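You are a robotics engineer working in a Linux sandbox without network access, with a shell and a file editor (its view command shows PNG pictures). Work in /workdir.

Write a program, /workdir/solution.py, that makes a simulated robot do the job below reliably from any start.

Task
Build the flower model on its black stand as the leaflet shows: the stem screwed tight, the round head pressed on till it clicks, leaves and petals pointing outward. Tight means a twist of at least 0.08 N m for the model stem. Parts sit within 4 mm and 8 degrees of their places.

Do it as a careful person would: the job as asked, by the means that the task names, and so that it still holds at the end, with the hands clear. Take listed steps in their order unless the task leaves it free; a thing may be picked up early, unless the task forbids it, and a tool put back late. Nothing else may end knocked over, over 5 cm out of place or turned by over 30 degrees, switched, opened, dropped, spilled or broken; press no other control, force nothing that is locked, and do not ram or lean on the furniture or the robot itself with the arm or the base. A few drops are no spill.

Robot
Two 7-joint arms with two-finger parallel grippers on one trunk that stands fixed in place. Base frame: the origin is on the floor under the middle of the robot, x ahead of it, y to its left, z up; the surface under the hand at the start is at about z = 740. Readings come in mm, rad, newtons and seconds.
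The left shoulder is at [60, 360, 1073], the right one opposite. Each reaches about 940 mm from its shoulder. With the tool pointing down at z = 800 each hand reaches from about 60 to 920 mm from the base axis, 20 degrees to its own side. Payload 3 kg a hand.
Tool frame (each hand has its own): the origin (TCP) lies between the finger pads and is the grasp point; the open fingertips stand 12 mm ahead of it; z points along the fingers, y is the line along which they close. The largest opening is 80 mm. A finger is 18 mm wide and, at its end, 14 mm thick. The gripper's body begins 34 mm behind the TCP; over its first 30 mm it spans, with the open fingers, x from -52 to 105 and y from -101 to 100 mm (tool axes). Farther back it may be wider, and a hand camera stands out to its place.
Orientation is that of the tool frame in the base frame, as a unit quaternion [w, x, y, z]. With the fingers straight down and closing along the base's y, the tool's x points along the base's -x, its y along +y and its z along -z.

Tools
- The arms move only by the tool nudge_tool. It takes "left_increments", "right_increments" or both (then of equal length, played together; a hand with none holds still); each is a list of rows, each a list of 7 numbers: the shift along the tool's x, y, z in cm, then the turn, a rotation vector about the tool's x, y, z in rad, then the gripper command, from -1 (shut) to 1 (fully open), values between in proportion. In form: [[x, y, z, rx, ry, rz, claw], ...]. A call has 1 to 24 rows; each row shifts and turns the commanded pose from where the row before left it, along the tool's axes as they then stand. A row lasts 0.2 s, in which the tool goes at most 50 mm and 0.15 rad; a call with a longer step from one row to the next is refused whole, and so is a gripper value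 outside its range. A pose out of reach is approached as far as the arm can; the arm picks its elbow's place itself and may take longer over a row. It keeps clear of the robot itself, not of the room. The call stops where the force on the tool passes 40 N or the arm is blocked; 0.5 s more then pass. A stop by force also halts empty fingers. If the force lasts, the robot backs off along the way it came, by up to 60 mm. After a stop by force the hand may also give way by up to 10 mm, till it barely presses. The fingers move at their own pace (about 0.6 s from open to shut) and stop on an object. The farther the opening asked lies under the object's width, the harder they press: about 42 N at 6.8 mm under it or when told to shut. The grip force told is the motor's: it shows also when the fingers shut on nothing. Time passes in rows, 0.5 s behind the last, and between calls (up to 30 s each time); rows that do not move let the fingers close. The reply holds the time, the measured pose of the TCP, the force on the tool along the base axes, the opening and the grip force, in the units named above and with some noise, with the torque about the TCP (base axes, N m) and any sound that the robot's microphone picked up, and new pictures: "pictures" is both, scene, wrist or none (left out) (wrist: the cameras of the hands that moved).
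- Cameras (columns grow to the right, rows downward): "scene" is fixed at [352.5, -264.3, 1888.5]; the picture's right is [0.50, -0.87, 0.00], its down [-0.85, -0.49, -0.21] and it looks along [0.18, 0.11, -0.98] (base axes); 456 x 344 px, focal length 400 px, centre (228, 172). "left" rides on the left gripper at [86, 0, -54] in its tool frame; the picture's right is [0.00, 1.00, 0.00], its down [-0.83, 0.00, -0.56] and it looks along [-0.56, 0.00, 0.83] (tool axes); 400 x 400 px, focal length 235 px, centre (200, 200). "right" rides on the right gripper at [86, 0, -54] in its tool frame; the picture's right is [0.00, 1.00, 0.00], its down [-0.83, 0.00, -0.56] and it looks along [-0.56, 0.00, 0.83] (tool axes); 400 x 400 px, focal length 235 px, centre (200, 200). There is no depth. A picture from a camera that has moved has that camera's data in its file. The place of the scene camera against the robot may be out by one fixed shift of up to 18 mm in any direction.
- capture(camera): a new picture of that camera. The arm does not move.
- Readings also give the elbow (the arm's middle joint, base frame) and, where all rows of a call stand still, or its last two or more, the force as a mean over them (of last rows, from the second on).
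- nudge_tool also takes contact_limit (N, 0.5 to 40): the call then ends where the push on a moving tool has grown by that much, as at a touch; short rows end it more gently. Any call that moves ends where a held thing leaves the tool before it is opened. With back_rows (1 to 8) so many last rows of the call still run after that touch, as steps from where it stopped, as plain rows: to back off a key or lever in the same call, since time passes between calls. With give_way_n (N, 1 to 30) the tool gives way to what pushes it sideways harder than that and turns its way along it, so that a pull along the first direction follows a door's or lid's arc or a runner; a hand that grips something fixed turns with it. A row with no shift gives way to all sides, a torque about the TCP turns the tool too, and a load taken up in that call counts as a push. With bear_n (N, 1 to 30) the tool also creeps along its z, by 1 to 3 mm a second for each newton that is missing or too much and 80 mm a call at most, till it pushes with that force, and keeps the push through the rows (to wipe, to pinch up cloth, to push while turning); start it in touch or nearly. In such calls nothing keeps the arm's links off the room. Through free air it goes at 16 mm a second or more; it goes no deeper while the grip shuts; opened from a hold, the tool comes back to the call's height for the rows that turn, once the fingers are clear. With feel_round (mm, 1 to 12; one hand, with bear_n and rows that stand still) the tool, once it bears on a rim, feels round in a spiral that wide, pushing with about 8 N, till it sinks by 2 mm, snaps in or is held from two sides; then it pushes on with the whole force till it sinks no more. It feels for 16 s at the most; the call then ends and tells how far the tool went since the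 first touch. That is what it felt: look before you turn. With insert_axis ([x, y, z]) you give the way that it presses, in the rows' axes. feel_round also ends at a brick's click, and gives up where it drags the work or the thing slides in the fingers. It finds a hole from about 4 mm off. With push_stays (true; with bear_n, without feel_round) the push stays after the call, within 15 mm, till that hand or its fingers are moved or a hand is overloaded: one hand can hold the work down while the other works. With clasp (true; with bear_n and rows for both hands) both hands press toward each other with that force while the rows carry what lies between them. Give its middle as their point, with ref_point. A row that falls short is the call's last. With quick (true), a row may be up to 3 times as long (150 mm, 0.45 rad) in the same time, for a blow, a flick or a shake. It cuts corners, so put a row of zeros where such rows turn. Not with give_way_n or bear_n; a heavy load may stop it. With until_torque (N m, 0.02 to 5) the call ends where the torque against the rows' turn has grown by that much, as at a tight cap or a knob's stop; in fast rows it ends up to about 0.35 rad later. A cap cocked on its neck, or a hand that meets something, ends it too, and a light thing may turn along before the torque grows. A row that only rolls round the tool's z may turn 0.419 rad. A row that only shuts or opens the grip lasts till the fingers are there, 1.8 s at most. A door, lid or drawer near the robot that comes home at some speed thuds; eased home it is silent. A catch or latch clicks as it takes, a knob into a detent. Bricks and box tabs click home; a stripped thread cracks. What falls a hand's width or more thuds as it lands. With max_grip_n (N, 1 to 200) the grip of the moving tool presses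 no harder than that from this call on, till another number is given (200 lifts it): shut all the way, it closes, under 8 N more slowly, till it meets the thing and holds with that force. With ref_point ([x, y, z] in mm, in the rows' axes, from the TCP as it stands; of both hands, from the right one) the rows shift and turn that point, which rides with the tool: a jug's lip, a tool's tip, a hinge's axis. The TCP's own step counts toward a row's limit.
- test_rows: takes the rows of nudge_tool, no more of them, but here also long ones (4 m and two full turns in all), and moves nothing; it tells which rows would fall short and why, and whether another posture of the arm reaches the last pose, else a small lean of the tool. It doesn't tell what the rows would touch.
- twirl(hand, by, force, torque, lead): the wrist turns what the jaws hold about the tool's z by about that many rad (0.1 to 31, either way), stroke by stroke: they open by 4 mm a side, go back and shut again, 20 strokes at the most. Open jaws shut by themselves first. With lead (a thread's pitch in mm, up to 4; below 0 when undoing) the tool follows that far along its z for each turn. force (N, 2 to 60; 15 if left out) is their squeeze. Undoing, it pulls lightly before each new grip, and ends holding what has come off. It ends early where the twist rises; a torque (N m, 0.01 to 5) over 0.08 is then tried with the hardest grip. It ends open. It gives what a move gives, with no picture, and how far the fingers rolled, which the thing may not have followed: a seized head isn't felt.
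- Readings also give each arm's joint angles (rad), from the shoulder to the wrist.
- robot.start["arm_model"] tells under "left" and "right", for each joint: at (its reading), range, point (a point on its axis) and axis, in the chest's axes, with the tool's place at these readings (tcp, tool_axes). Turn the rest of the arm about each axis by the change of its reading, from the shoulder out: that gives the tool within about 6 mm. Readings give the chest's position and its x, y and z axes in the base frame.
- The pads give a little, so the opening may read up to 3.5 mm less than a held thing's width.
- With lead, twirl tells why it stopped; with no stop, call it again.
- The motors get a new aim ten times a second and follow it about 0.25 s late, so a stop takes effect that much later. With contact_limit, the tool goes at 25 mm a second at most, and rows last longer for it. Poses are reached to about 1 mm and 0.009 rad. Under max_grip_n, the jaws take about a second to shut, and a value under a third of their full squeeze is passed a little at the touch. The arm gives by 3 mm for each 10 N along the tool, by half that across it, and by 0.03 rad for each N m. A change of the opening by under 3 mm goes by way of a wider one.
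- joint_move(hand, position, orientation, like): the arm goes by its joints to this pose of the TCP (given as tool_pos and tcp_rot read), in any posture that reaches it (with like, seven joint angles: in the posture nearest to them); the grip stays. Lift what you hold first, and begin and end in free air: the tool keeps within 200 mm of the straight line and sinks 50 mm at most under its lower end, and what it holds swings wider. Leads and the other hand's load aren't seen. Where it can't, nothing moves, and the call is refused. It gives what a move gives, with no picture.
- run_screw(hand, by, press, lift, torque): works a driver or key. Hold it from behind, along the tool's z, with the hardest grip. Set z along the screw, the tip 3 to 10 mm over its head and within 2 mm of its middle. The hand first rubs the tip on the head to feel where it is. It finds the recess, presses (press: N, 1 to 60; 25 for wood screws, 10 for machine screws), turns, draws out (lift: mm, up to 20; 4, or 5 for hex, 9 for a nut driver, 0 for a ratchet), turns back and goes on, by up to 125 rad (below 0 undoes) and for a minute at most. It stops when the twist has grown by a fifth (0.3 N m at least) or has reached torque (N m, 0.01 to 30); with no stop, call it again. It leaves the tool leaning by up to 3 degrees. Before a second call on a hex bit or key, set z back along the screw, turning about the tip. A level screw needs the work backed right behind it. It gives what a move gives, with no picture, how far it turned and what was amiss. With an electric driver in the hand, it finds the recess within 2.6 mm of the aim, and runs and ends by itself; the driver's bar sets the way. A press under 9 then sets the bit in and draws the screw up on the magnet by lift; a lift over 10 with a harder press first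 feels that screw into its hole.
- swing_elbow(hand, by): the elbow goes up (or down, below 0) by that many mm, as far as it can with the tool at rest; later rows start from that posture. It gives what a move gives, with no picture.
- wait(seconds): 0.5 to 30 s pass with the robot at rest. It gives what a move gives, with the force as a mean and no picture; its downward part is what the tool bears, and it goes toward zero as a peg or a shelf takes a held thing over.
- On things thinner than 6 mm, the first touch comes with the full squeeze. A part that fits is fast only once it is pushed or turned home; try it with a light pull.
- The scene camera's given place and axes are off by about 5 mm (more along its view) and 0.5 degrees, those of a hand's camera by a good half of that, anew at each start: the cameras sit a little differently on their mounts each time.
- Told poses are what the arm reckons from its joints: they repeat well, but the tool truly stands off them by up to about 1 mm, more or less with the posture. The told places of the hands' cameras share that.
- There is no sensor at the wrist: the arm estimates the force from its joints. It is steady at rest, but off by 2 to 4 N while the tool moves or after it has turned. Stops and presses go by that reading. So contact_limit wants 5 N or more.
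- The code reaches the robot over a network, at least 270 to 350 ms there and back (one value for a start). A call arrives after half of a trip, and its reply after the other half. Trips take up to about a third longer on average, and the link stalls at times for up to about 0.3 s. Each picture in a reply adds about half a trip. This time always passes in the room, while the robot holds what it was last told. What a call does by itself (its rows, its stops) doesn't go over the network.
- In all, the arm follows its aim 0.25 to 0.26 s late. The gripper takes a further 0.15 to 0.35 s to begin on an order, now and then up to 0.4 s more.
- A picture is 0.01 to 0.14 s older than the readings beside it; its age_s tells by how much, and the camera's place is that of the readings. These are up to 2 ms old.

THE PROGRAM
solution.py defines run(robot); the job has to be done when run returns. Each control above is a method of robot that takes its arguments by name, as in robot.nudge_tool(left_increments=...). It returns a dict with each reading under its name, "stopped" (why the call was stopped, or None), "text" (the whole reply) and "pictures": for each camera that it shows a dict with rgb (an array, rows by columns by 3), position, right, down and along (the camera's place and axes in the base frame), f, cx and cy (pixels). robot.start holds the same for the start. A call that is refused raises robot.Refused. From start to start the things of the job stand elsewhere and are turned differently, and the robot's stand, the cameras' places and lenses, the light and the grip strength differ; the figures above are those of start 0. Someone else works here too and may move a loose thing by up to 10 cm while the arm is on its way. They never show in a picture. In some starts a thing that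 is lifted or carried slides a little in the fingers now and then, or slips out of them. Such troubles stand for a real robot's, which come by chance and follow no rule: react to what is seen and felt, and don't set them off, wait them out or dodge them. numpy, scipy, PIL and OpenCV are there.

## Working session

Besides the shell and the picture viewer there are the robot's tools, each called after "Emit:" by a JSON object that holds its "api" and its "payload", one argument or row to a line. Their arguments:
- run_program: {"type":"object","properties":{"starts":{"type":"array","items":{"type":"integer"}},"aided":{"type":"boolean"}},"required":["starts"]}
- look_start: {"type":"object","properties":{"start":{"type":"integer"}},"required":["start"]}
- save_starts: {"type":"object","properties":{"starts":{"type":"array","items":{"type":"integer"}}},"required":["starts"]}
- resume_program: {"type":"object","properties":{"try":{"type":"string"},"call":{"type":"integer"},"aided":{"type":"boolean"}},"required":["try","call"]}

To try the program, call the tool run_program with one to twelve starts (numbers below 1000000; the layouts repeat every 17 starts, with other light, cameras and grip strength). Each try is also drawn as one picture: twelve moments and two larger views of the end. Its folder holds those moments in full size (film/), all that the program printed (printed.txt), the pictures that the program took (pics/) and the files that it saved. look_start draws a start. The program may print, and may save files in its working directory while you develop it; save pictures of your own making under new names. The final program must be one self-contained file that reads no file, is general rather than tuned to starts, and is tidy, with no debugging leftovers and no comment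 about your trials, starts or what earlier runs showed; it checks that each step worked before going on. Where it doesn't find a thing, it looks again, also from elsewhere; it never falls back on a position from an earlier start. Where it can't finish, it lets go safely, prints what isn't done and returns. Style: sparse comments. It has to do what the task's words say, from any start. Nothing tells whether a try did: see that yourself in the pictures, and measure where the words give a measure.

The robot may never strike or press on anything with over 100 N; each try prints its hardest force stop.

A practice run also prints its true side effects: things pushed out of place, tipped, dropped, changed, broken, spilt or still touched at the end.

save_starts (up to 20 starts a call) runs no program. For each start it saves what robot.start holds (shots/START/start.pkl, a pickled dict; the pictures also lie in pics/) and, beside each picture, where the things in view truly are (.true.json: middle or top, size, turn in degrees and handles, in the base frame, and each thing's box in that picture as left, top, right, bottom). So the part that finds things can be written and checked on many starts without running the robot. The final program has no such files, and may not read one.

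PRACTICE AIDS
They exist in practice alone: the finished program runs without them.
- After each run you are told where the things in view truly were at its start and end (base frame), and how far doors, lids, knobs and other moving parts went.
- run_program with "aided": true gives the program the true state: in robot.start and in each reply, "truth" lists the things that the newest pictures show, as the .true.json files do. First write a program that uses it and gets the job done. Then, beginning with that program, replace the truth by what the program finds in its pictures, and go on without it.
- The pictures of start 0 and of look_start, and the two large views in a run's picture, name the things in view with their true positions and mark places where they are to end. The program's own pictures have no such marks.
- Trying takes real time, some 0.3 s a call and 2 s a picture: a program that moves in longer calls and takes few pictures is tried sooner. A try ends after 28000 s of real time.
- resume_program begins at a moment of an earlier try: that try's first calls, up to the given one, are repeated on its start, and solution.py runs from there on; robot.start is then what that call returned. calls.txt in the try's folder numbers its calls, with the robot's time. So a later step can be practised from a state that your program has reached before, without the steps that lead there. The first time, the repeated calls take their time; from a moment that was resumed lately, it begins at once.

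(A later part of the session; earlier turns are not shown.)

```bash
cd /workdir && cat src/a_geom.py src/b_shapes.py
```

```text
"""Builds the flower model. Units: mm, rad, N; poses are 4 x 4 matrices in the base frame."""
from collections import namedtuple
from functools import lru_cache
from heapq import heappop, heappush
from itertools import count

import cv2
import numpy as np
from scipy.linalg import block_diag
from scipy.spatial import ConvexHull, cKDTree
from scipy.spatial.distance import cdist
from scipy.spatial.transform import Rotation

TABLE = 740.0
HANDS = ("left", "right")
OTHER = {"left": "right", "right": "left"}
UP = np.array([0.0, 0.0, 1.0])
DEG = np.pi / 180


# ---------------------------------------------------------------- geometry

def norm(v):
    return np.linalg.norm(v, axis=-1)


def unit(v):
    v = np.asarray(v, float)
    return v / np.maximum(norm(v), 1e-9)[..., None]


def wrap(angle, period=2 * np.pi):
    return (angle + period / 2) % period - period / 2


def spin(w):
    return cv2.Rodrigues(np.array(w, float))[0]


def rotvec(R):
    return Rotation.from_matrix(R[:3, :3]).as_rotvec()


def pose(p=(0, 0, 0), R=None):
    T = np.eye(4)
    T[:3, 3] = p
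    if R is not None:
        T[:3, :3] = R[:3, :3]
    return T


def shift(x=0.0, y=0.0, z=0.0):
    return pose((x, y, z))


def rx(angle):
    return pose(R=spin([angle, 0, 0]))


def ry(angle):
    return pose(R=spin([0, angle, 0]))


def rz(angle):
    return pose(R=spin([0, 0, angle]))


def inv(T):
    return pose(-T[:3, 3] @ T[:3, :3], T[:3, :3].T)


def carry(T, X):
    return np.asarray(X, float) @ T[:3, :3].T + T[:3, 3]


def twist(d):
    return pose(d[:3], spin(d[3:]))


def untwist(T):
    return np.r_[T[:3, 3], rotvec(T)]


def apart(A, B):
    return norm(A[:3, 3] - B[:3, 3]), norm(rotvec(A.T[:3, :3] @ B[:3, :3]))


def blend(A, B, t):
    return A @ twist(untwist(inv(A) @ B) * t)


def yaw_of(T):
    return np.arctan2(T[1, 0], T[0, 0])


def tilt_of(T):
    return np.arccos(np.clip(T[2, 2], -1, 1))


def align(a, b):
    """The least turn that takes direction a to b."""
    axis = np.cross(a, b)
    return pose(R=spin(unit(axis) * np.arctan2(norm(axis), np.dot(a, b))))


def grid(*axes):
    return np.stack(np.meshgrid(*axes, indexing="ij"), -1).reshape(-1, len(axes))


class Mesh:
    """Triangles in pieces of (vertices, faces, colour), with the edges between them."""

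    def __init__(self, *pieces):
        self.pieces = pieces
        first = np.cumsum([0] + [len(p[0]) for p in pieces])
        self.V = np.vstack([p[0] for p in pieces])
        self.F = np.vstack([np.array(p[1]) + n for p, n in zip(pieces, first)])
        self.piece = np.concatenate([[i] * len(p[1]) for i, p in enumerate(pieces)])
        self.colour = np.array([p[2] for p in pieces])[self.piece]
        owner = {(f[k], f[(k + 1) % 3]): i for i, f in enumerate(self.F.tolist()) for k in range(3)}
        self.E = np.array(list(owner))
        self.sides = np.array([(i, owner.get((b, a), -1)) for (a, b), i in owner.items()])
        self.middle = (self.V.min(0) + self.V.max(0)) / 2
        self.radius = norm(self.V - self.middle).max()
        self.clouds = {}

    def cloud(self, gap):
        """Points about gap apart on the surface, and their colours."""
        if gap not in self.clouds:
            rng = np.random.default_rng(0)
            tri = self.V[self.F]
            area = norm(np.cross(tri[:, 1] - tri[:, 0], tri[:, 2] - tri[:, 0]))
            face = rng.choice(len(area), int(4 * area.sum() / gap ** 2) + 20, p=area / area.sum())
            X = np.einsum("nk,nkd->nd", rng.dirichlet([1, 1, 1], len(face)), tri[face])
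            keep = np.unique(np.round(X / gap), axis=0, return_index=True)[1]
            self.clouds[gap] = X[keep], self.colour[face[keep]]
        return self.clouds[gap]


def loft(rings, colour):
    """A closed skin over rings that run anticlockwise about the way they follow each other."""
    rings = np.array(rings, float)
    m, n = rings.shape[:2]
    faces = []
    for j in range(n):
        k = (j + 1) % n
        for i in range(0, (m - 1) * n, n):
            faces += [(i + j, i + k, i + n + k), (i + j, i + n + k, i + n + j)]
        faces += [(m * n, k, j), (m * n + 1, (m - 1) * n + j, (m - 1) * n + k)]
    return np.vstack([rings.reshape(-1, 3), rings[0].mean(0), rings[-1].mean(0)]), faces, colour


def circle(r, z, n=20):
    a = np.arange(n) * 2 * np.pi / n
    r = r * (1 + (np.pi / n) ** 2 / 3)
    return np.stack([r * np.cos(a), r * np.sin(a), z + 0 * a], 1)


def oblong(x0, x1, y0, y1, z):
    return np.array([[x1, y0, z], [x1, y1, z], [x0, y1, z], [x0, y0, z]], float)


def lathe(profile, colour, n=20):
    return loft([circle(r, z, n) for r, z in profile], colour)


def block(profile, colour):
    return loft([oblong(-x, x, -y, y, z) for x, y, z in profile], colour)


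def patch(ring, colour):
    return ring, [(0, i, i + 1) for i in range(1, len(ring) - 1)], colour


def blade(stations, thickness, colour):
    """A cupped sheet; a station is the midrib's x and z, the half width and the rim's lift."""
    s = np.array(stations, float)
    rib = np.stack([s[:, 0], 0 * s[:, 0], s[:, 1]], 1)
    normal = np.cross(unit(np.gradient(rib, axis=0)), [0, 1, 0])
    across = np.array([1, 0.5, 0, -0.5, -1, -1, -0.5, 0, 0.5, 1])[:, None]
    side = np.repeat([0.5, -0.5], 5)[:, None] * thickness
    return loft([c + across * [0, w, 0] + (across ** 2 * lift + side) * n
                 for c, n, (w, lift) in zip(rib, normal, s[:, 2:])], colour)


def placed(T, piece):
    return (carry(T, piece[0]),) + piece[1:]


# ---------------------------------------------------------------- shapes

GREEN, LIME, PINK, PURPLE, YELLOW, WOOD, CREAM, BLACK, HOLE, WHITE, GREY = range(11)
FIFTH = 72 * DEG
PETAL_BLADE = [
    (2, 23.8, 5.9, -1.6), (9, 28.7, 5.3, -1.7), (16, 33.7, 6.5, -1.8), (22, 37.7, 9.2, -1.6),
    (28, 41.3, 13.3, -1), (35, 45, 20.8, 0.5), (43, 48.7, 25.6, 2.2), (52, 52.3, 28.2, 3.5),
    (61, 55.2, 29.1, 4), (69, 56.9, 26.9, 3.6), (76, 57.4, 22.1, 2.4), (81, 57.5, 16.4, 1.2),
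    (84.5, 57.4, 10.6, 0.2), (87.7, 56.8, 1.6, 0)]
LEAF_BLADE = [
    (2, 21.5, 8.1, -0.1), (9, 23.2, 7.3, 0.9), (16, 24.9, 7.9, 1.8), (22, 26.5, 9.8, 2.5),
    (29, 28.5, 13.6, 3.4), (37, 31.1, 20, 4.3), (45, 34.3, 27.4, 5.2), (53, 36.7, 27.3, 5.4),
    (62, 38.5, 25.3, 5), (71, 39.8, 21.3, 4.4), (80, 40.7, 15.8, 3.5), (89, 41.5, 9.4, 2.5),
    (96, 42.1, 4, 1.8), (103.2, 42.9, 1, 0)]
SEPAL_BLADE = [
    (12, 2.5, 4.7, -0.7), (17, 3.2, 4.6, -0.2), (22, 3.8, 6.6, 0.4), (26, 4.4, 10, 0.8),
    (30, 5, 11.9, 1.2), (34, 5.6, 12, 1.4), (38, 6.1, 10.7, 1.4), (42, 6.4, 8.6, 1.2),
    (46, 6.8, 5.9, 0.9), (50, 7.1, 3.2, 0.5), (53, 7.3, 1.9, 0.2), (54.4, 7.3, 1.1, 0)]
LEAF_SLOTS = [rz(k * np.pi) @ shift(42, 0, 22) for k in range(2)]
PETAL_SLOTS = [rz(k * FIFTH) @ shift(31.2) for k in range(5)]
STAMEN_HOLES = [rz((k + 0.5) * FIFTH) @ shift(23.6) for k in range(5)]
PAGE = shift(z=4) @ ry(30 * DEG)
PRINTED_FLOWERS = carry(PAGE, [(0, 155, 25), (0, 33, 72), (0, -130, 45), (0, -50, 145), (0, -149, 147)])

SHAPES = {
    "stand": Mesh(block([(85, 60, 0), (85, 60, 22)], BLACK), patch(oblong(-50, 50, -54.2, -38.3, 22.3), WHITE),
                  lathe([(4.4, 22), (4.4, 33), (3, 35)], GREY, 10),
                  *[placed(T, patch(oblong(-2.35, 2.35, -9.4, 9.4, 0.05), HOLE)) for T in LEAF_SLOTS]),
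    "leaf": Mesh(block([(0.8, 7.6, -12), (2, 9, -9), (2, 9, 0), (3.7, 9.7, 0), (3.7, 9.7, 23.7)], GREEN),
                 blade(LEAF_BLADE, 2.7, GREEN)),
    "stem": Mesh(lathe([(13.6, 0), (13.8, 14), (9, 18), (9, 78), (5, 78), (5, 105.7), (3.4, 108)], GREEN)),
    "sepal": Mesh(lathe([(13, 0), (13, 15.8)], GREEN), patch(circle(5.2, 15.85, 12), HOLE),
                  *[placed(rz(k * FIFTH), blade(SEPAL_BLADE, 2.35, GREEN)) for k in range(5)]),
    "head": Mesh(lathe([(10, -31), (26, -26.2), (39.4, -15.6), (39.85, 0)], LIME, 40),
                 lathe([(6.9, 0), (6.9, 20.6), (5.3, 24)], LIME),
                 *[placed(T, patch(oblong(-2.2, 2.2, -6.2, 6.2, 0.05), HOLE)) for T in PETAL_SLOTS],
                 *[placed(T, patch(circle(3.1, 0.05, 12), HOLE)) for T in STAMEN_HOLES]),
    "pod": Mesh(lathe([(11.3, 0), (13.4, 6.3), (13.4, 28), (7, 40)], GREEN), patch(circle(3.1, 40.05, 12), HOLE)),
    "petal": Mesh(block([(0.9, 4.7, -12), (2.1, 5.9, -9), (2.1, 5.9, 0), (3.7, 6.7, 0), (3.7, 6.7, 23.7)], PINK),
                  blade(PETAL_BLADE, 2.3, PINK)),
    "stamen": Mesh(lathe([(1.6, -11), (2.9, -8), (2.9, 0), (5, 0), (5, 3), (2.6, 5.8), (2.6, 46.3)], CREAM, 12),
                   lathe([(3.2, 46.3), (6, 49.3), (6, 65.8), (2.4, 69)], YELLOW, 12)),
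    "stigma": Mesh(lathe([(1.6, -10.7), (2.9, -8), (2.9, 0), (6, 0), (6, 1.5), (3.4, 7.5), (3.4, 35.5)], LIME, 12),
                   lathe([(4.3, 35.5), (8.9, 39.4), (8.9, 50.3), (6.3, 52.4)], PURPLE)),
    "board": Mesh(block([(95, 135, 0), (95, 135, 18)], WOOD)),
    "rack": Mesh(block([(80, 135, 0), (80, 135, 18)], WOOD)),
    "leaflet": Mesh(*[placed(PAGE, loft([oblong(0, 3, y, y + 140, z) for z in (0, 99, 198, 297)], WHITE))
                      for y in (-210, -70, 70)]),
}
ROUND = ("stem", "pod", "stamen", "stigma")
BLADED = ("leaf", "petal")
SLABS = ("stand", "board", "rack")

DOWN = ry(np.pi)
CAMERA = shift(86.2, 0, -54.1) @ ry(-34.2 * DEG) @ rz(np.pi / 2)
PAD = loft([oblong(-8.5, 8.5, -0.4, 9.5, z) for z in (-4.5, 11.5)], BLACK)
FINGER = Mesh(PAD, loft([oblong(-10.5, 10.5, 11, 25.5, -36), oblong(-10.5, 10.5, 12, 25, -23),
                         oblong(-9, 9, 8, 15.5, -5.5), oblong(-8.5, 8.5, 9.5, 14.5, 11.3)], GREY))
PALM = Mesh(block([(28, 96, -105), (22, 101, -50), (19, 99, -39), (17, 90, -34)], GREY),
            lathe([(45, -260), (45, -105)], GREY, 8),
            loft([oblong(-52, -29, -17, 17, z) for z in (-81, -44)], BLACK),
            placed(CAMERA, block([(17, 11.5, -25), (17, 11.5, 0)], BLACK)),
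            loft([oblong(28, 38, -5, 5, -98), oblong(72, 92, -5, 5, -72)], BLACK))


def hand_shapes(width):
    return (PALM, np.eye(4)), (FINGER, shift(y=width / 2)), (FINGER, rz(np.pi) @ shift(y=width / 2))


def sight(eye, heading, dip):
    """The tool pose that puts the hand's camera at eye, looking along heading and down by dip."""
    return pose(eye) @ rz(heading) @ ry(dip - 55.8 * DEG) @ DOWN @ pose(-CAMERA[:3, 3])
```

```bash
cd /workdir && cat src/c_vision.py
```

```text
# ---------------------------------------------------------------- fitting shapes to pictures

SWELL = 0.3  # pixels by which blur may make a whole contour look too wide or too narrow


class Body:
    """A shape at a pose; while a hand holds it, the pose is in that hand's tool frame."""

    def __init__(self, kind, T, mesh=None, hand=None):
        self.kind, self.T, self.hand = kind, T, hand
        self.mesh = mesh or SHAPES[kind]
        self.match = 0.0
        self.seen = 0
        self.tally = {}

    def at(self, tools):
        return tools[self.hand] @ self.T if self.hand else self.T

    def middle(self):
        return carry(self.T, self.mesh.middle)


def likeness(colour, rgb):
    """How much white-balanced pixels look like a colour: about 1 on it and 0 off it."""
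    log = np.log(rgb + 4)
    a, b = log[..., 0] - log[..., 1], log[..., 2] - log[..., 1]
    if colour in (BLACK, HOLE):
        return -log[..., 1] / 0.6
    if colour == WHITE:
        return log[..., 1] / 0.6
    if colour == GREEN:
        m = np.minimum(-a / 0.4, (b - 2 * a + 0.1) / 0.5)
    elif colour == LIME:
        m = np.minimum(np.minimum(-b / 0.7, (0.12 - a) / 0.28), (2 * a - b + 0.25) / 0.5)
    elif colour == PINK:
        m = np.minimum((a + b) / 0.32, a / 0.2)
    elif colour == PURPLE:
        m = np.minimum(a / 0.45, (b + 0.05) / 0.35)
    elif colour == YELLOW:
        m = np.minimum((-b - 0.35) / 0.6, (a + 0.1) / 0.3)
    elif colour == WOOD:
        m = np.minimum(np.minimum(a / 0.2, -b / 0.28), (b + 1.1) / 0.4)
    else:
        m = np.minimum(1.2 - np.hypot(a, b) / 0.35, (log[..., 1] - 3.6) / 0.7)
    return np.clip(m, 0, 1)


class Lens:
    """What is learnt of one camera: its colour gains and how it truly sits on its mount."""

    def __init__(self):
        self.gain = np.ones(3, np.float32)
        self.T = np.eye(4)

    def balance(self, views):
        """Sets the gains so that the table comes out mid grey."""
        log = np.log(np.vstack([v.raw[10:260:4, ::4].reshape(-1, 3) for v in views]) + 1.0)
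        table = (norm(log[:, ::2] - log[:, 1:2]) < 0.4) & (log[:, 1] > np.percentile(log[:, 1], 35))
        self.gain = np.float32(130 / np.exp(np.median(log[table], 0)))


class View:
    def __init__(self, picture, lens, tools, widths, hand=None):
        self.raw, self.lens, self.tools, self.widths = picture["rgb"], lens, dict(tools), dict(widths)
        u, _, vt = np.linalg.svd(np.stack([picture[k] for k in ("right", "down", "along")], 1))
        self.told = tools[hand] @ CAMERA if hand else pose(picture["position"], u @ vt)
        self.hand = hand
        self.f, self.centre = picture["f"], np.array([picture["cx"], picture["cy"]]) - 0.5
        self.size = np.array(self.raw.shape[1::-1])
        self.T = np.eye(4)
        self.masks = {}

    def camera(self):
        return self.told @ self.lens.T @ self.T

    def rgb(self):
        return cv2.GaussianBlur(self.raw.astype(np.float32), (0, 0), 0.55) * self.lens.gain

    def pixels(self, Xc):
        return Xc[..., :2] / np.maximum(Xc[..., 2:], 1) * self.f + self.centre

    def project(self, X):
        return self.pixels(carry(inv(self.camera()), X))

    def inside(self, uv, margin=0):
        return ((uv >= margin) & (uv <= self.size - 1 - margin)).all(-1)

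    def hands(self):
        return [Body("hand", self.tools[h] @ T, mesh) for h in HANDS for mesh, T in hand_shapes(self.widths[h])]

    def ground(self, uv, z):
        """Where a pixel's ray meets a height."""
        T = self.camera()
        ray = T[:3, :3] @ np.r_[(uv - self.centre) / self.f, 1]
        return T[:3, 3] + ray * (z - T[2, 3]) / min(ray[2], -1e-3)

    def cover(self, bodies, grow=3):
        mask = np.zeros(self.raw.shape[:2], np.uint8)
        for body in bodies:
            for corners in np.int32(Drawn(body, self).tri * 4):
                cv2.fillConvexPoly(mask, corners, 1, shift=2)
        return (cv2.dilate if grow > 0 else cv2.erode)(mask, disc(abs(grow))) > 0

    def mask(self, *colours):
        for colour in set(colours) - set(self.masks):
            rgb = self.rgb()
            self.masks[colour] = (likeness(colour, rgb) > 0.5) & (np.ptp(cv2.blur(rgb, (3, 3)), axis=2) > 9)
        return np.any([self.masks[colour] for colour in colours], 0)


def disc(radius):
    return cv2.getStructuringElement(cv2.MORPH_ELLIPSE, (2 * radius + 1,) * 2)


def sample(image, uv):
    flat = uv.reshape(-1, 2).astype(np.float32)
    rows = np.vstack([flat, np.zeros((-len(flat) % 1024 + 1024, 2), np.float32)]).reshape(-1, 1024, 2)
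    out = cv2.remap(image, rows, None, cv2.INTER_LINEAR, borderMode=cv2.BORDER_REPLICATE)
    return out.reshape((-1,) + image.shape[2:])[:len(flat)].reshape(uv.shape[:-1] + image.shape[2:])


class Drawn:
    """A body as one view sees it."""

    def __init__(self, body, view):
        self.mesh = mesh = body.mesh
        self.T = inv(view.camera()) @ body.at(view.tools)
        self.X = carry(self.T, mesh.V)
        self.uv = view.pixels(self.X)
        tri, z = self.uv[mesh.F], self.X[mesh.F, 2]
        a, b = tri[:, 1] - tri[:, 0], tri[:, 2] - tri[:, 0]
        self.front = (a[:, 0] * b[:, 1] - a[:, 1] * b[:, 0] < -1e-6) & (z.min(1) > 8)
        self.faces = np.flatnonzero(self.front)
        self.tri, self.z = tri[self.front], z[self.front]
        self.low, self.high = self.tri.min(1), self.tri.max(1)

    def nearest(self, uv):
        """Depth and face of the surface at each pixel (inf and -1 off the body)."""
        depth, face = np.full(len(uv), np.inf), np.full(len(uv), -1)
        if not len(self.faces):
            return depth, face
        near = np.flatnonzero(((uv >= self.low.min(0)) & (uv <= self.high.max(0))).all(1))
        u, v = uv[near, :1], uv[near, 1:]
        i, j = np.nonzero((u >= self.low[:, 0]) & (u <= self.high[:, 0])
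                          & (v >= self.low[:, 1]) & (v <= self.high[:, 1]))
        i = near[i]
        d = self.tri[j] - uv[i, None]
        w = d[:, [2, 0, 1], 0] * d[:, [1, 2, 0], 1] - d[:, [1, 2, 0], 0] * d[:, [2, 0, 1], 1]
        hit = (w >= 0).all(1)
        i, j, w = i[hit], j[hit], w[hit]
        z = w.sum(1) / (w / self.z[j]).sum(1)
        order = np.argsort(-z)
        depth[i[order]], face[i[order]] = z[order], self.faces[j[order]]
        return depth, face

    def outline(self, view, others, gap):
        """Visible points of the contour: edge, share along it, pixel, outward normal, colour."""
        mesh = self.mesh
        edges = np.flatnonzero(self.front[mesh.sides[:, 0]] & ~np.append(self.front, False)[mesh.sides[:, 1]])
        along = self.uv[mesh.E[edges, 1]] - self.uv[mesh.E[edges, 0]]
        length = np.minimum(norm(along), 400)
        ends = np.cumsum(length)
        at = np.arange(gap / 2, length.sum(), gap)
        k = np.searchsorted(ends, at)
        edge, t = edges[k], (1 - (ends[k] - at) / length[k])[:, None]
        X = self.X[mesh.E[edge, 0]] * (1 - t) + self.X[mesh.E[edge, 1]] * t
        uv, normal = view.pixels(X), unit(along[k, ::-1] * [-1, 1])
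        own = mesh.sides[edge, 0]
        colour, n = mesh.colour[own], len(uv)
        depth, face = self.nearest(np.vstack([uv - 0.3 * normal, uv + 2 * normal]))
        flat = mesh.sides[edge, 1] < 0
        ok = view.inside(uv, 4) & (colour != GREY) & (face[:n] >= 0) & (mesh.piece[face[:n]] == mesh.piece[own])
        ok &= (face[n:] < 0) | (mesh.colour[face[n:]] != colour) & (flat | (depth[n:] > X[:, 2]))
        probes = np.vstack([uv - 2 * normal, uv + 2.5 * normal])
        for other in others:
            depth, face = other.nearest(probes)
            ok &= (depth[:n] > X[:, 2] - 0.5) & (depth[n:] > X[:, 2] - 3)
            ok &= (face[n:] < 0) | (other.mesh.colour[face[n:]] != colour) | flat
        return edge[ok], t[ok], uv[ok], normal[ok], colour[ok]


def find_edges(rgb, uv, normal, colour, reach):
    """Along each normal, the offset at which the colour ends, and how plainly it does."""
    half = int(2 * reach) + 10
    s = np.arange(-half, half + 1) * 0.5
    line = uv[:, None] + s[:, None] * normal[:, None]
    aside = (normal[:, ::-1] * [-0.7, 0.7])[:, None]
    strip = (sample(rgb, line + aside) + sample(rgb, line - aside)) / 2
    like = np.zeros(strip.shape[:2], np.float32)
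    for c in np.unique(colour):
        like[colour == c] = likeness(c, strip[colour == c])
    kernel = np.float32([[1, 2, 3, 3, 2, 0, -2, -3, -3, -2, -1]]) / 11
    step = cv2.filter2D(like, -1, kernel, borderType=cv2.BORDER_REPLICATE)
    score = np.tanh(1.2 * step) * (1 - 0.5 * (s / reach) ** 2)
    k = np.argmax(np.where(abs(s) <= reach, score, -1), 1)
    row = np.arange(len(k))
    plain = np.clip(step[row, k] / 0.35 - 0.4, 0, 1)
    change = unit(strip[row, k + 4] - strip[row, k - 4])
    near = k[:, None] + np.arange(-6, 7)
    slope = np.einsum("nkc,nc->nk", strip[row[:, None], near + 1] - strip[row[:, None], near - 1], change)
    peak = 3 + np.argmax(slope[:, 3:-3], 1)
    weight = np.maximum(slope - 0.45 * slope[row, peak, None], 1e-6) * (abs(np.arange(13) - peak[:, None]) <= 3)
    return (weight * s[near]).sum(1) / weight.sum(1), plain


def spread(move, turn, frame=np.eye(4)):
    """The stiffness of a pose known to within move (mm) and turn (degrees) in a frame of its body."""
    back = inv(frame)
    A = np.kron(np.eye(2), back[:3, :3])
    A[:3, 3:] = np.cross(back[:3, 3], back[:3, :3].T).T
    A /= np.r_[np.broadcast_to(move, 3), np.broadcast_to(turn, 3) * DEG][:, None]
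    return A.T @ A


def fit(free, views, others=(), reaches=(8, 5, 3, 2), wobble=0.5, lenses=()):
    """Moves bodies till their contours lie on the edges in the views.

    free maps each body to the spread of its pose. Each view's pose may give by about
    wobble, and the mounts of the given lenses are adjusted too. Sets match and seen of the bodies.
    """
    for view in views:
        view.T = np.eye(4)
    errors = dict(free)
    errors.update({view: spread(w, w / 4) for view, w in zip(views, np.broadcast_to(wobble, len(views))) if w})
    errors.update({lens: spread(3, 0.5) for lens in lenses})
    slot = {thing: slice(6 * i, 6 * i + 6) for i, thing in enumerate(errors)}
    prior = {thing: thing.T if thing in free else np.eye(4) for thing in errors}
    stiffness = block_diag(*errors.values())
    images = [view.rgb() for view in views]
    fixed = [[Drawn(b, view) for b in list(others) + view.hands() if b not in free] for view in views]
    for reach in reaches:
        found = []
        for view, rgb, around in zip(views, images, fixed):
            drawn = {body: Drawn(body, view) for body in free}
            for body, d in drawn.items():
                rest = around + [o for o in drawn.values() if o is not d]
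                edge, t, uv, normal, colour = d.outline(view, rest, 2.0 if reach < 5 else 3.0)
                if len(edge):
                    offset, plain = find_edges(rgb, uv, normal, colour, reach)
                    X = body.mesh.V[body.mesh.E[edge, 0]] * (1 - t) + body.mesh.V[body.mesh.E[edge, 1]] * t
                    found.append((body, view, X, uv + offset[:, None] * normal, normal, plain))
        for scale in (0.5, 0.35, 0.25):
            H = stiffness.copy()
            g = -stiffness @ np.concatenate([untwist(inv(prior[thing]) @ thing.T) for thing in errors])
            tally = {body: {} for body in free}
            for body, view, X, target, normal, plain in found:
                T = inv(view.camera()) @ body.at(view.tools)
                Xc = carry(T, X)
                miss = ((target - view.pixels(Xc)) * normal).sum(1)
                pull = np.c_[normal, -(normal * Xc[:, :2]).sum(1) / Xc[:, 2]] * view.f / Xc[:, 2:]
                J = np.zeros((len(X), len(g)))
                J[:, slot[body]] = np.c_[pull @ T[:3, :3], np.cross(X, pull @ T[:3, :3])]
                for thing in (view, view.lens):
                    if thing in slot:
                        J[:, slot[thing]] = -np.c_[pull, np.cross(Xc, pull)]
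                weight = plain / (1 + (miss / (scale * reach)) ** 2) ** 1.5 / (0.3 + 0.15 * reach) ** 2
                swell = weight / np.sqrt(weight.sum() + 1 / SWELL ** 2)
                H += J.T @ (J * weight[:, None]) - np.outer(swell @ J, swell @ J)
                g += J.T @ (weight * miss) - (swell @ J) * (swell @ miss)
                tally[body][view] = np.sum((abs(miss) < 1) & (plain > 0.3)), len(X)
            step = np.linalg.solve(H, g)
            for thing in errors:
                thing.T = thing.T @ twist(step[slot[thing]])
    covariance = np.linalg.inv(H)
    for body in free:
        good, body.seen = np.sum([(0, 0)] + list(tally[body].values()), 0)
        body.match = good / max(body.seen, 12)
        body.tally, body.error = tally[body], covariance[slot[body], slot[body]]
```

```bash
cd /workdir && cat src/d_find.py
```

```text
# ---------------------------------------------------------------- finding things

HUES = {(GREEN,): ("leaf", "sepal", "stem", "pod"), (PINK,): ("petal",), (LIME,): ("head",),
        (YELLOW,): ("stamen",), (PURPLE, LIME): ("stigma",)}
FLAT = spread([8, 8, 0.2], [0.05, 0.05, 8])
BENCH = np.array([(200, -780), (1100, 620)])


def find_slabs(views, kinds, others=()):
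    """Finds the stand or the boards on a map of the table that is pieced together from the views."""
    cell, dark = 4, "stand" in kinds
    xs, ys = [np.arange(low, high, cell) for low, high in BENCH.T]
    X = grid(xs, ys, [TABLE + 19]).reshape(len(xs), len(ys), 3)
    total, number = 0, 1e-3
    for view in views:
        rgb = view.rgb()
        vote = np.clip((82 - rgb.max(2)) / 20, -1, 1) if dark else 2 * likeness(WOOD, rgb) - 1
        shown = ~view.cover(view.hands() + list(others), 6) & ~view.mask(GREEN, LIME, PINK, YELLOW)
        uv = view.project(X)
        weight = sample(np.float32(shown), uv) * view.inside(uv)
        total, number = total + weight * sample(vote, uv), number + weight
    chart, found = np.float32(total / number), []
    half = np.mean([SHAPES[kind].V.max(0)[:2] for kind in kinds], 0)
    n = int(norm(half) / cell) + 7
    P = grid(np.arange(-n, n + 1), np.arange(-n, n + 1), [0]).reshape(2 * n + 1, -1, 3) * cell
    for _ in kinds:
        best = -np.inf, None
        for yaw in np.arange(0, 360 if dark else 180, 4) * DEG:
            local = carry(rz(-yaw), P)[..., :2]
            out = (abs(local) - half).max(2)
            label = (abs(local - [0, -46]) < [50, 8]).all(2)
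            shape = sum(w * zone / zone.sum() for zone, w in ((out < 0, 1), (abs(out - 12) < 9, -1), (label, -0.2 * dark)))
            score = cv2.matchTemplate(chart, np.float32(shape), cv2.TM_CCORR)
            i, j = np.unravel_index(score.argmax(), score.shape)
            if score[i, j] > best[0]:
                best = score[i, j], pose((xs[i + n], ys[j + n], TABLE)) @ rz(yaw)
        if best[0] > 0.8:
            tries = [Body(kind, best[1]) for kind in kinds]
            for body in tries:
                fit({body: FLAT}, views, others, (14, 9, 5, 3, 2), wobble=1.5)
            found.append(max(tries, key=lambda b: b.match))
            chart[(abs(carry(inv(found[-1].T), X)[..., :2]) < half + 8).all(2)] = -1
    return found


def find_leaflet(views):
    """The leaflet is known by the five small flowers printed on it."""
    charts = []
    for view in views:
        pink = np.uint8(view.mask(PINK) & ~view.cover(view.hands(), 8))
        large = cv2.dilate(cv2.erode(pink, disc(10)), disc(30))
        charts.append(np.sqrt(cv2.GaussianBlur(np.float32(pink > large), (0, 0), 11)))
    best = np.array([880.0, -100, 0])
    for step, n in (((10, 10, 0.07), (20, 36, 4)), ((2, 2, 0.01), (6, 6, 8))):
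        tries = best + grid(*[np.arange(-k, k + 1) * s for s, k in zip(step, n)])
        flat = np.exp(1j * tries[:, 2:]) * (PRINTED_FLOWERS[:, :2] @ [1, 1j]) + tries[:, :2] @ [[1], [1j]]
        X = np.stack([flat.real, flat.imag, 0 * flat.real + PRINTED_FLOWERS[:, 2] + TABLE], -1)
        pink = sum(sample(chart, uv) * view.inside(uv) for view, chart in zip(views, charts) for uv in [view.project(X)])
        score = np.sqrt(pink).mean(1)
        best = tries[score.argmax()]
    if score.max() < 0.4:
        return []
    leaflet = Body("leaflet", pose((*best[:2], TABLE)) @ rz(best[2]))
    fit({leaflet: FLAT}, views, reaches=(9, 6, 4, 3), wobble=1.5)
    return [leaflet]


def find_wall(views):
    """The wall runs a little beyond the table's left edge, where the picture turns darker."""
    ys = np.arange(440.0, BENCH[1, 1])
    X = grid(np.arange(380, 900, 5), ys, [TABLE]).reshape(-1, len(ys), 3)
    total, number = 0, 20
    for view in views:
        uv = view.project(X)
        light = np.log(sample(view.rgb(), uv).max(2) + 4)
        shown = view.inside(uv) & (sample(np.float32(view.cover(view.hands(), 6)), uv) == 0)
        shown = shown[:, :-6] & shown[:, 6:]
        total = total + (np.clip(light[:, :-6] - light[:, 6:], 0, 0.2) * shown).sum(0)
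        number = number + shown.sum(0)
    drop = total / number
    return ys[3 + np.argmax(drop > 0.85 * drop.max())] + 22


@lru_cache(None)
def rests(kind):
    """The ways a part can stand or lie on a level surface at height 0."""
    mesh = SHAPES[kind]
    weight, hull, downs = mesh.cloud(2)[0].mean(0), ConvexHull(mesh.V), [-UP]
    for plane in sorted(hull.equations, key=lambda e: -(e[:3] @ weight + e[3])):
        down = plane[:3]
        foot = weight - down * (down @ weight + plane[3])
        if kind not in BLADED:
            down = np.array([np.hypot(*down[:2]), 0, down[2]])
        if (hull.equations @ np.r_[foot, 1]).max() < 0.6 and max(down @ d for d in downs) < np.cos(22 * DEG):
            downs.append(down)
    turns = [align(down + [1e-6, 0, 0], -UP) @ pose(-mesh.middle) for down in downs]
    return [shift(z=-carry(T, mesh.V)[:, 2].min()) @ T for T in turns]


def guesses(view, chart, box, hues, kinds, floor):
    """Resting poses whose silhouettes best cover a blob; chart is 1 on the colour and -1 off it."""
    spot = view.ground(box[:2] + box[2:] / 2, floor + 15)
    scale = carry(inv(view.camera()), spot)[2] / view.f / (2.2 if kinds[0] not in ROUND else 1.5)
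    corner, size = box[:2] - 45 / scale, np.int32(box[2:] * scale) + 90
    piece = cv2.warpAffine(chart, np.c_[np.eye(2), -corner] * scale, size.tolist(), borderValue=-0.15)
    found = []
    for kind in kinds:
        X, colours = SHAPES[kind].cloud(2)
        X = X[np.isin(colours, hues)]
        for rest in rests(kind):
            upright, turned = abs(rest[2, 2]) > 0.99 and kind not in BLADED, []
            for yaw in np.arange(0, 72 if upright else 360, 12) * DEG:
                T = pose((*spot[:2], floor)) @ rz(yaw) @ rest
                middle = view.ground(box[:2] + box[2:] / 2, carry(T, X.mean(0))[2])
                T = pose(middle - carry(T, X.mean(0))) @ T
                uv = view.project(carry(T, X))
                cells = np.int32((uv - uv.min(0)) * scale + 1.5)
                if (cells.max(0) + 2 <= size).all():
                    shape = np.zeros(cells.max(0)[::-1] + 2, np.float32)
                    shape[cells[:, 1], cells[:, 0]] = 1
                    _, score, _, at = cv2.minMaxLoc(cv2.matchTemplate(piece, shape, cv2.TM_CCORR))
                    moved = view.ground(view.project(middle) + corner + np.add(at, 1) / scale - uv.min(0), middle[2])
                    if score > 0.15 * shape.sum():
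                        turned.append((score, yaw, Body(kind, pose(moved - middle) @ T)))
            turned.sort(key=lambda t: -t[0])
            found += turned[:1] + [t for t in turned if abs(wrap(t[1] - turned[0][1])) > 1.5][:1]
    found.sort(key=lambda t: -t[0])
    return [body for score, _, body in found[:7] if score > 0.6 * found[0][0]]


def coloured(body, view, others=()):
    """Of the points of a body that a view should show: how many have its colour, and how many there are."""
    hues = next(hues for hues, kinds in HUES.items() if body.kind in kinds)
    X, colours = body.mesh.cloud(3)
    Xc = carry(inv(view.camera()) @ body.at(view.tools), X[np.isin(colours, hues)])
    uv = view.pixels(Xc)
    shown = view.inside(uv) & (Xc[:, 2] > 20)
    for other in others:
        if other is not body and shown.any():
            shown &= Drawn(other, view).nearest(uv)[0] > Xc[:, 2] - 2
    return sample(np.float32(view.mask(*hues)), uv[shown]).sum() / len(uv), shown.mean()


def dial(head, views):
    """Turns the head about its axis till its slots and holes lie on the dark spots."""
    spots = np.vstack([carry(T, [(0, y, 0) for y in (-5, 0, 5)]) for T in PETAL_SLOTS] + [T[:3, 3] for T in STAMEN_HOLES])
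    turns = [head.T @ rz(a) for a in np.arange(-36, 36, 2) * DEG]
    light = 0
    for view in views:
        uv = view.project(np.array([carry(head.at(view.tools) @ inv(head.T) @ T, spots) for T in turns]))
        rgb = sample(view.rgb(), uv)
        light = light + np.where(rgb[..., 1] > 1.3 * rgb[..., 2], rgb[..., 1], np.median(rgb[..., 1])).sum(1)
    head.T = turns[np.argmin(light)]


def settle(body, first, views, others):
    """Refines a guess from one view against all the views that show it."""
    about = pose(body.mesh.middle) @ pose(R=body.T[:3, :3].T)
    fit({body: spread([8, 8, 0.7], 3 if body.kind == "stamen" else 12, about)}, [first], others, (6, 4, 3), 0)
    if body.match < 0.3:
        return
    ray = body.middle() - first.camera()[:3, 3]
    views = [v for v in views if v is first or v.inside(v.project(body.middle()))]
    tries = [Body(body.kind, pose(ray / ray[2] * dz) @ body.T) for dz in (0, 5, -5, 10, -10, 16, -16, 22, -22, 30)]
    fill = np.array([[coloured(b, v)[0] for v in views] for b in tries])
    best = np.argmax(fill.sum(1) - 0.015 * np.arange(len(tries)))
    body.T = tries[best].T
    views = [v for v, share in zip(views, fill[best]) if v is first or share > 0.3]
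    fit({body: spread([6, 6, 3], 10, about)}, views, others, (6, 4, 3))
    if body.kind == "head":
        dial(body, views)
    fit({body: spread(2, 5, about)}, views, others, (3, 2))


def floor_at(X, slabs):
    heights = [b.mesh.V[4, 2] for b in slabs if (abs(carry(inv(b.T), X)[:2]) < b.mesh.V.max(0)[:2]).all()]
    return TABLE + max(heights, default=0)


def find_parts(views, known):
    """Explains the coloured blobs that the known bodies leave unexplained."""
    hidden = {view: view.cover(view.hands() + [b for b in known if b.kind not in SLABS], 4) for view in views}
    slabs, found = [b for b in known if b.kind in SLABS], []
    for hues, kinds in HUES.items():
        blobs = []
        for view in views:
            mask = cv2.morphologyEx(np.uint8(view.mask(*hues)), cv2.MORPH_CLOSE, disc(1)) & ~hidden[view]
            rim = cv2.dilate(np.uint8(hidden[view]), disc(2), borderValue=1) > 0
            n, labels, stats, middles = cv2.connectedComponentsWithStats(mask)
            for i in range(1, n):
                spot = view.ground(middles[i], TABLE + 20)
                depth = carry(inv(view.camera()), spot)[2]
                if stats[i, 4] * (depth / view.f) ** 2 > 90 and (BENCH[0] < spot[:2]).all() and (spot[:2] < BENCH[1]).all():
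                    blob = labels == i
                    if cv2.erode(np.uint8(blob), disc(2)).any():
                        blobs.append((depth + 5 * (blob & rim).sum(), view, mask, blob, stats[i, :4], spot))
        for _, view, mask, blob, box, spot in sorted(blobs, key=lambda b: b[0]):
            while (blob & ~hidden[view]).sum() > 0.12 * blob.sum():
                chart = np.float32(np.where(hidden[view] | (mask > blob), -0.15, np.where(blob, 1, -1)))
                tries = guesses(view, chart, box, hues, kinds, floor_at(spot, slabs))
                for body in tries:
                    settle(body, view, views, [b for b in known + found if norm(b.middle() - spot) < 260])
                    if body.match > 0.9 and body.kind in BLADED and len(body.tally) > 1:
                        break
                best = max(tries, key=lambda b: b.seen * b.match ** 3, default=None)
                if not best or best.match < 0.6 or not (view.cover([best], 1) & blob & ~hidden[view]).any():
                    break
                found.append(best)
                for other in views:
                    hidden[other] |= other.cover([best])
    return found
```

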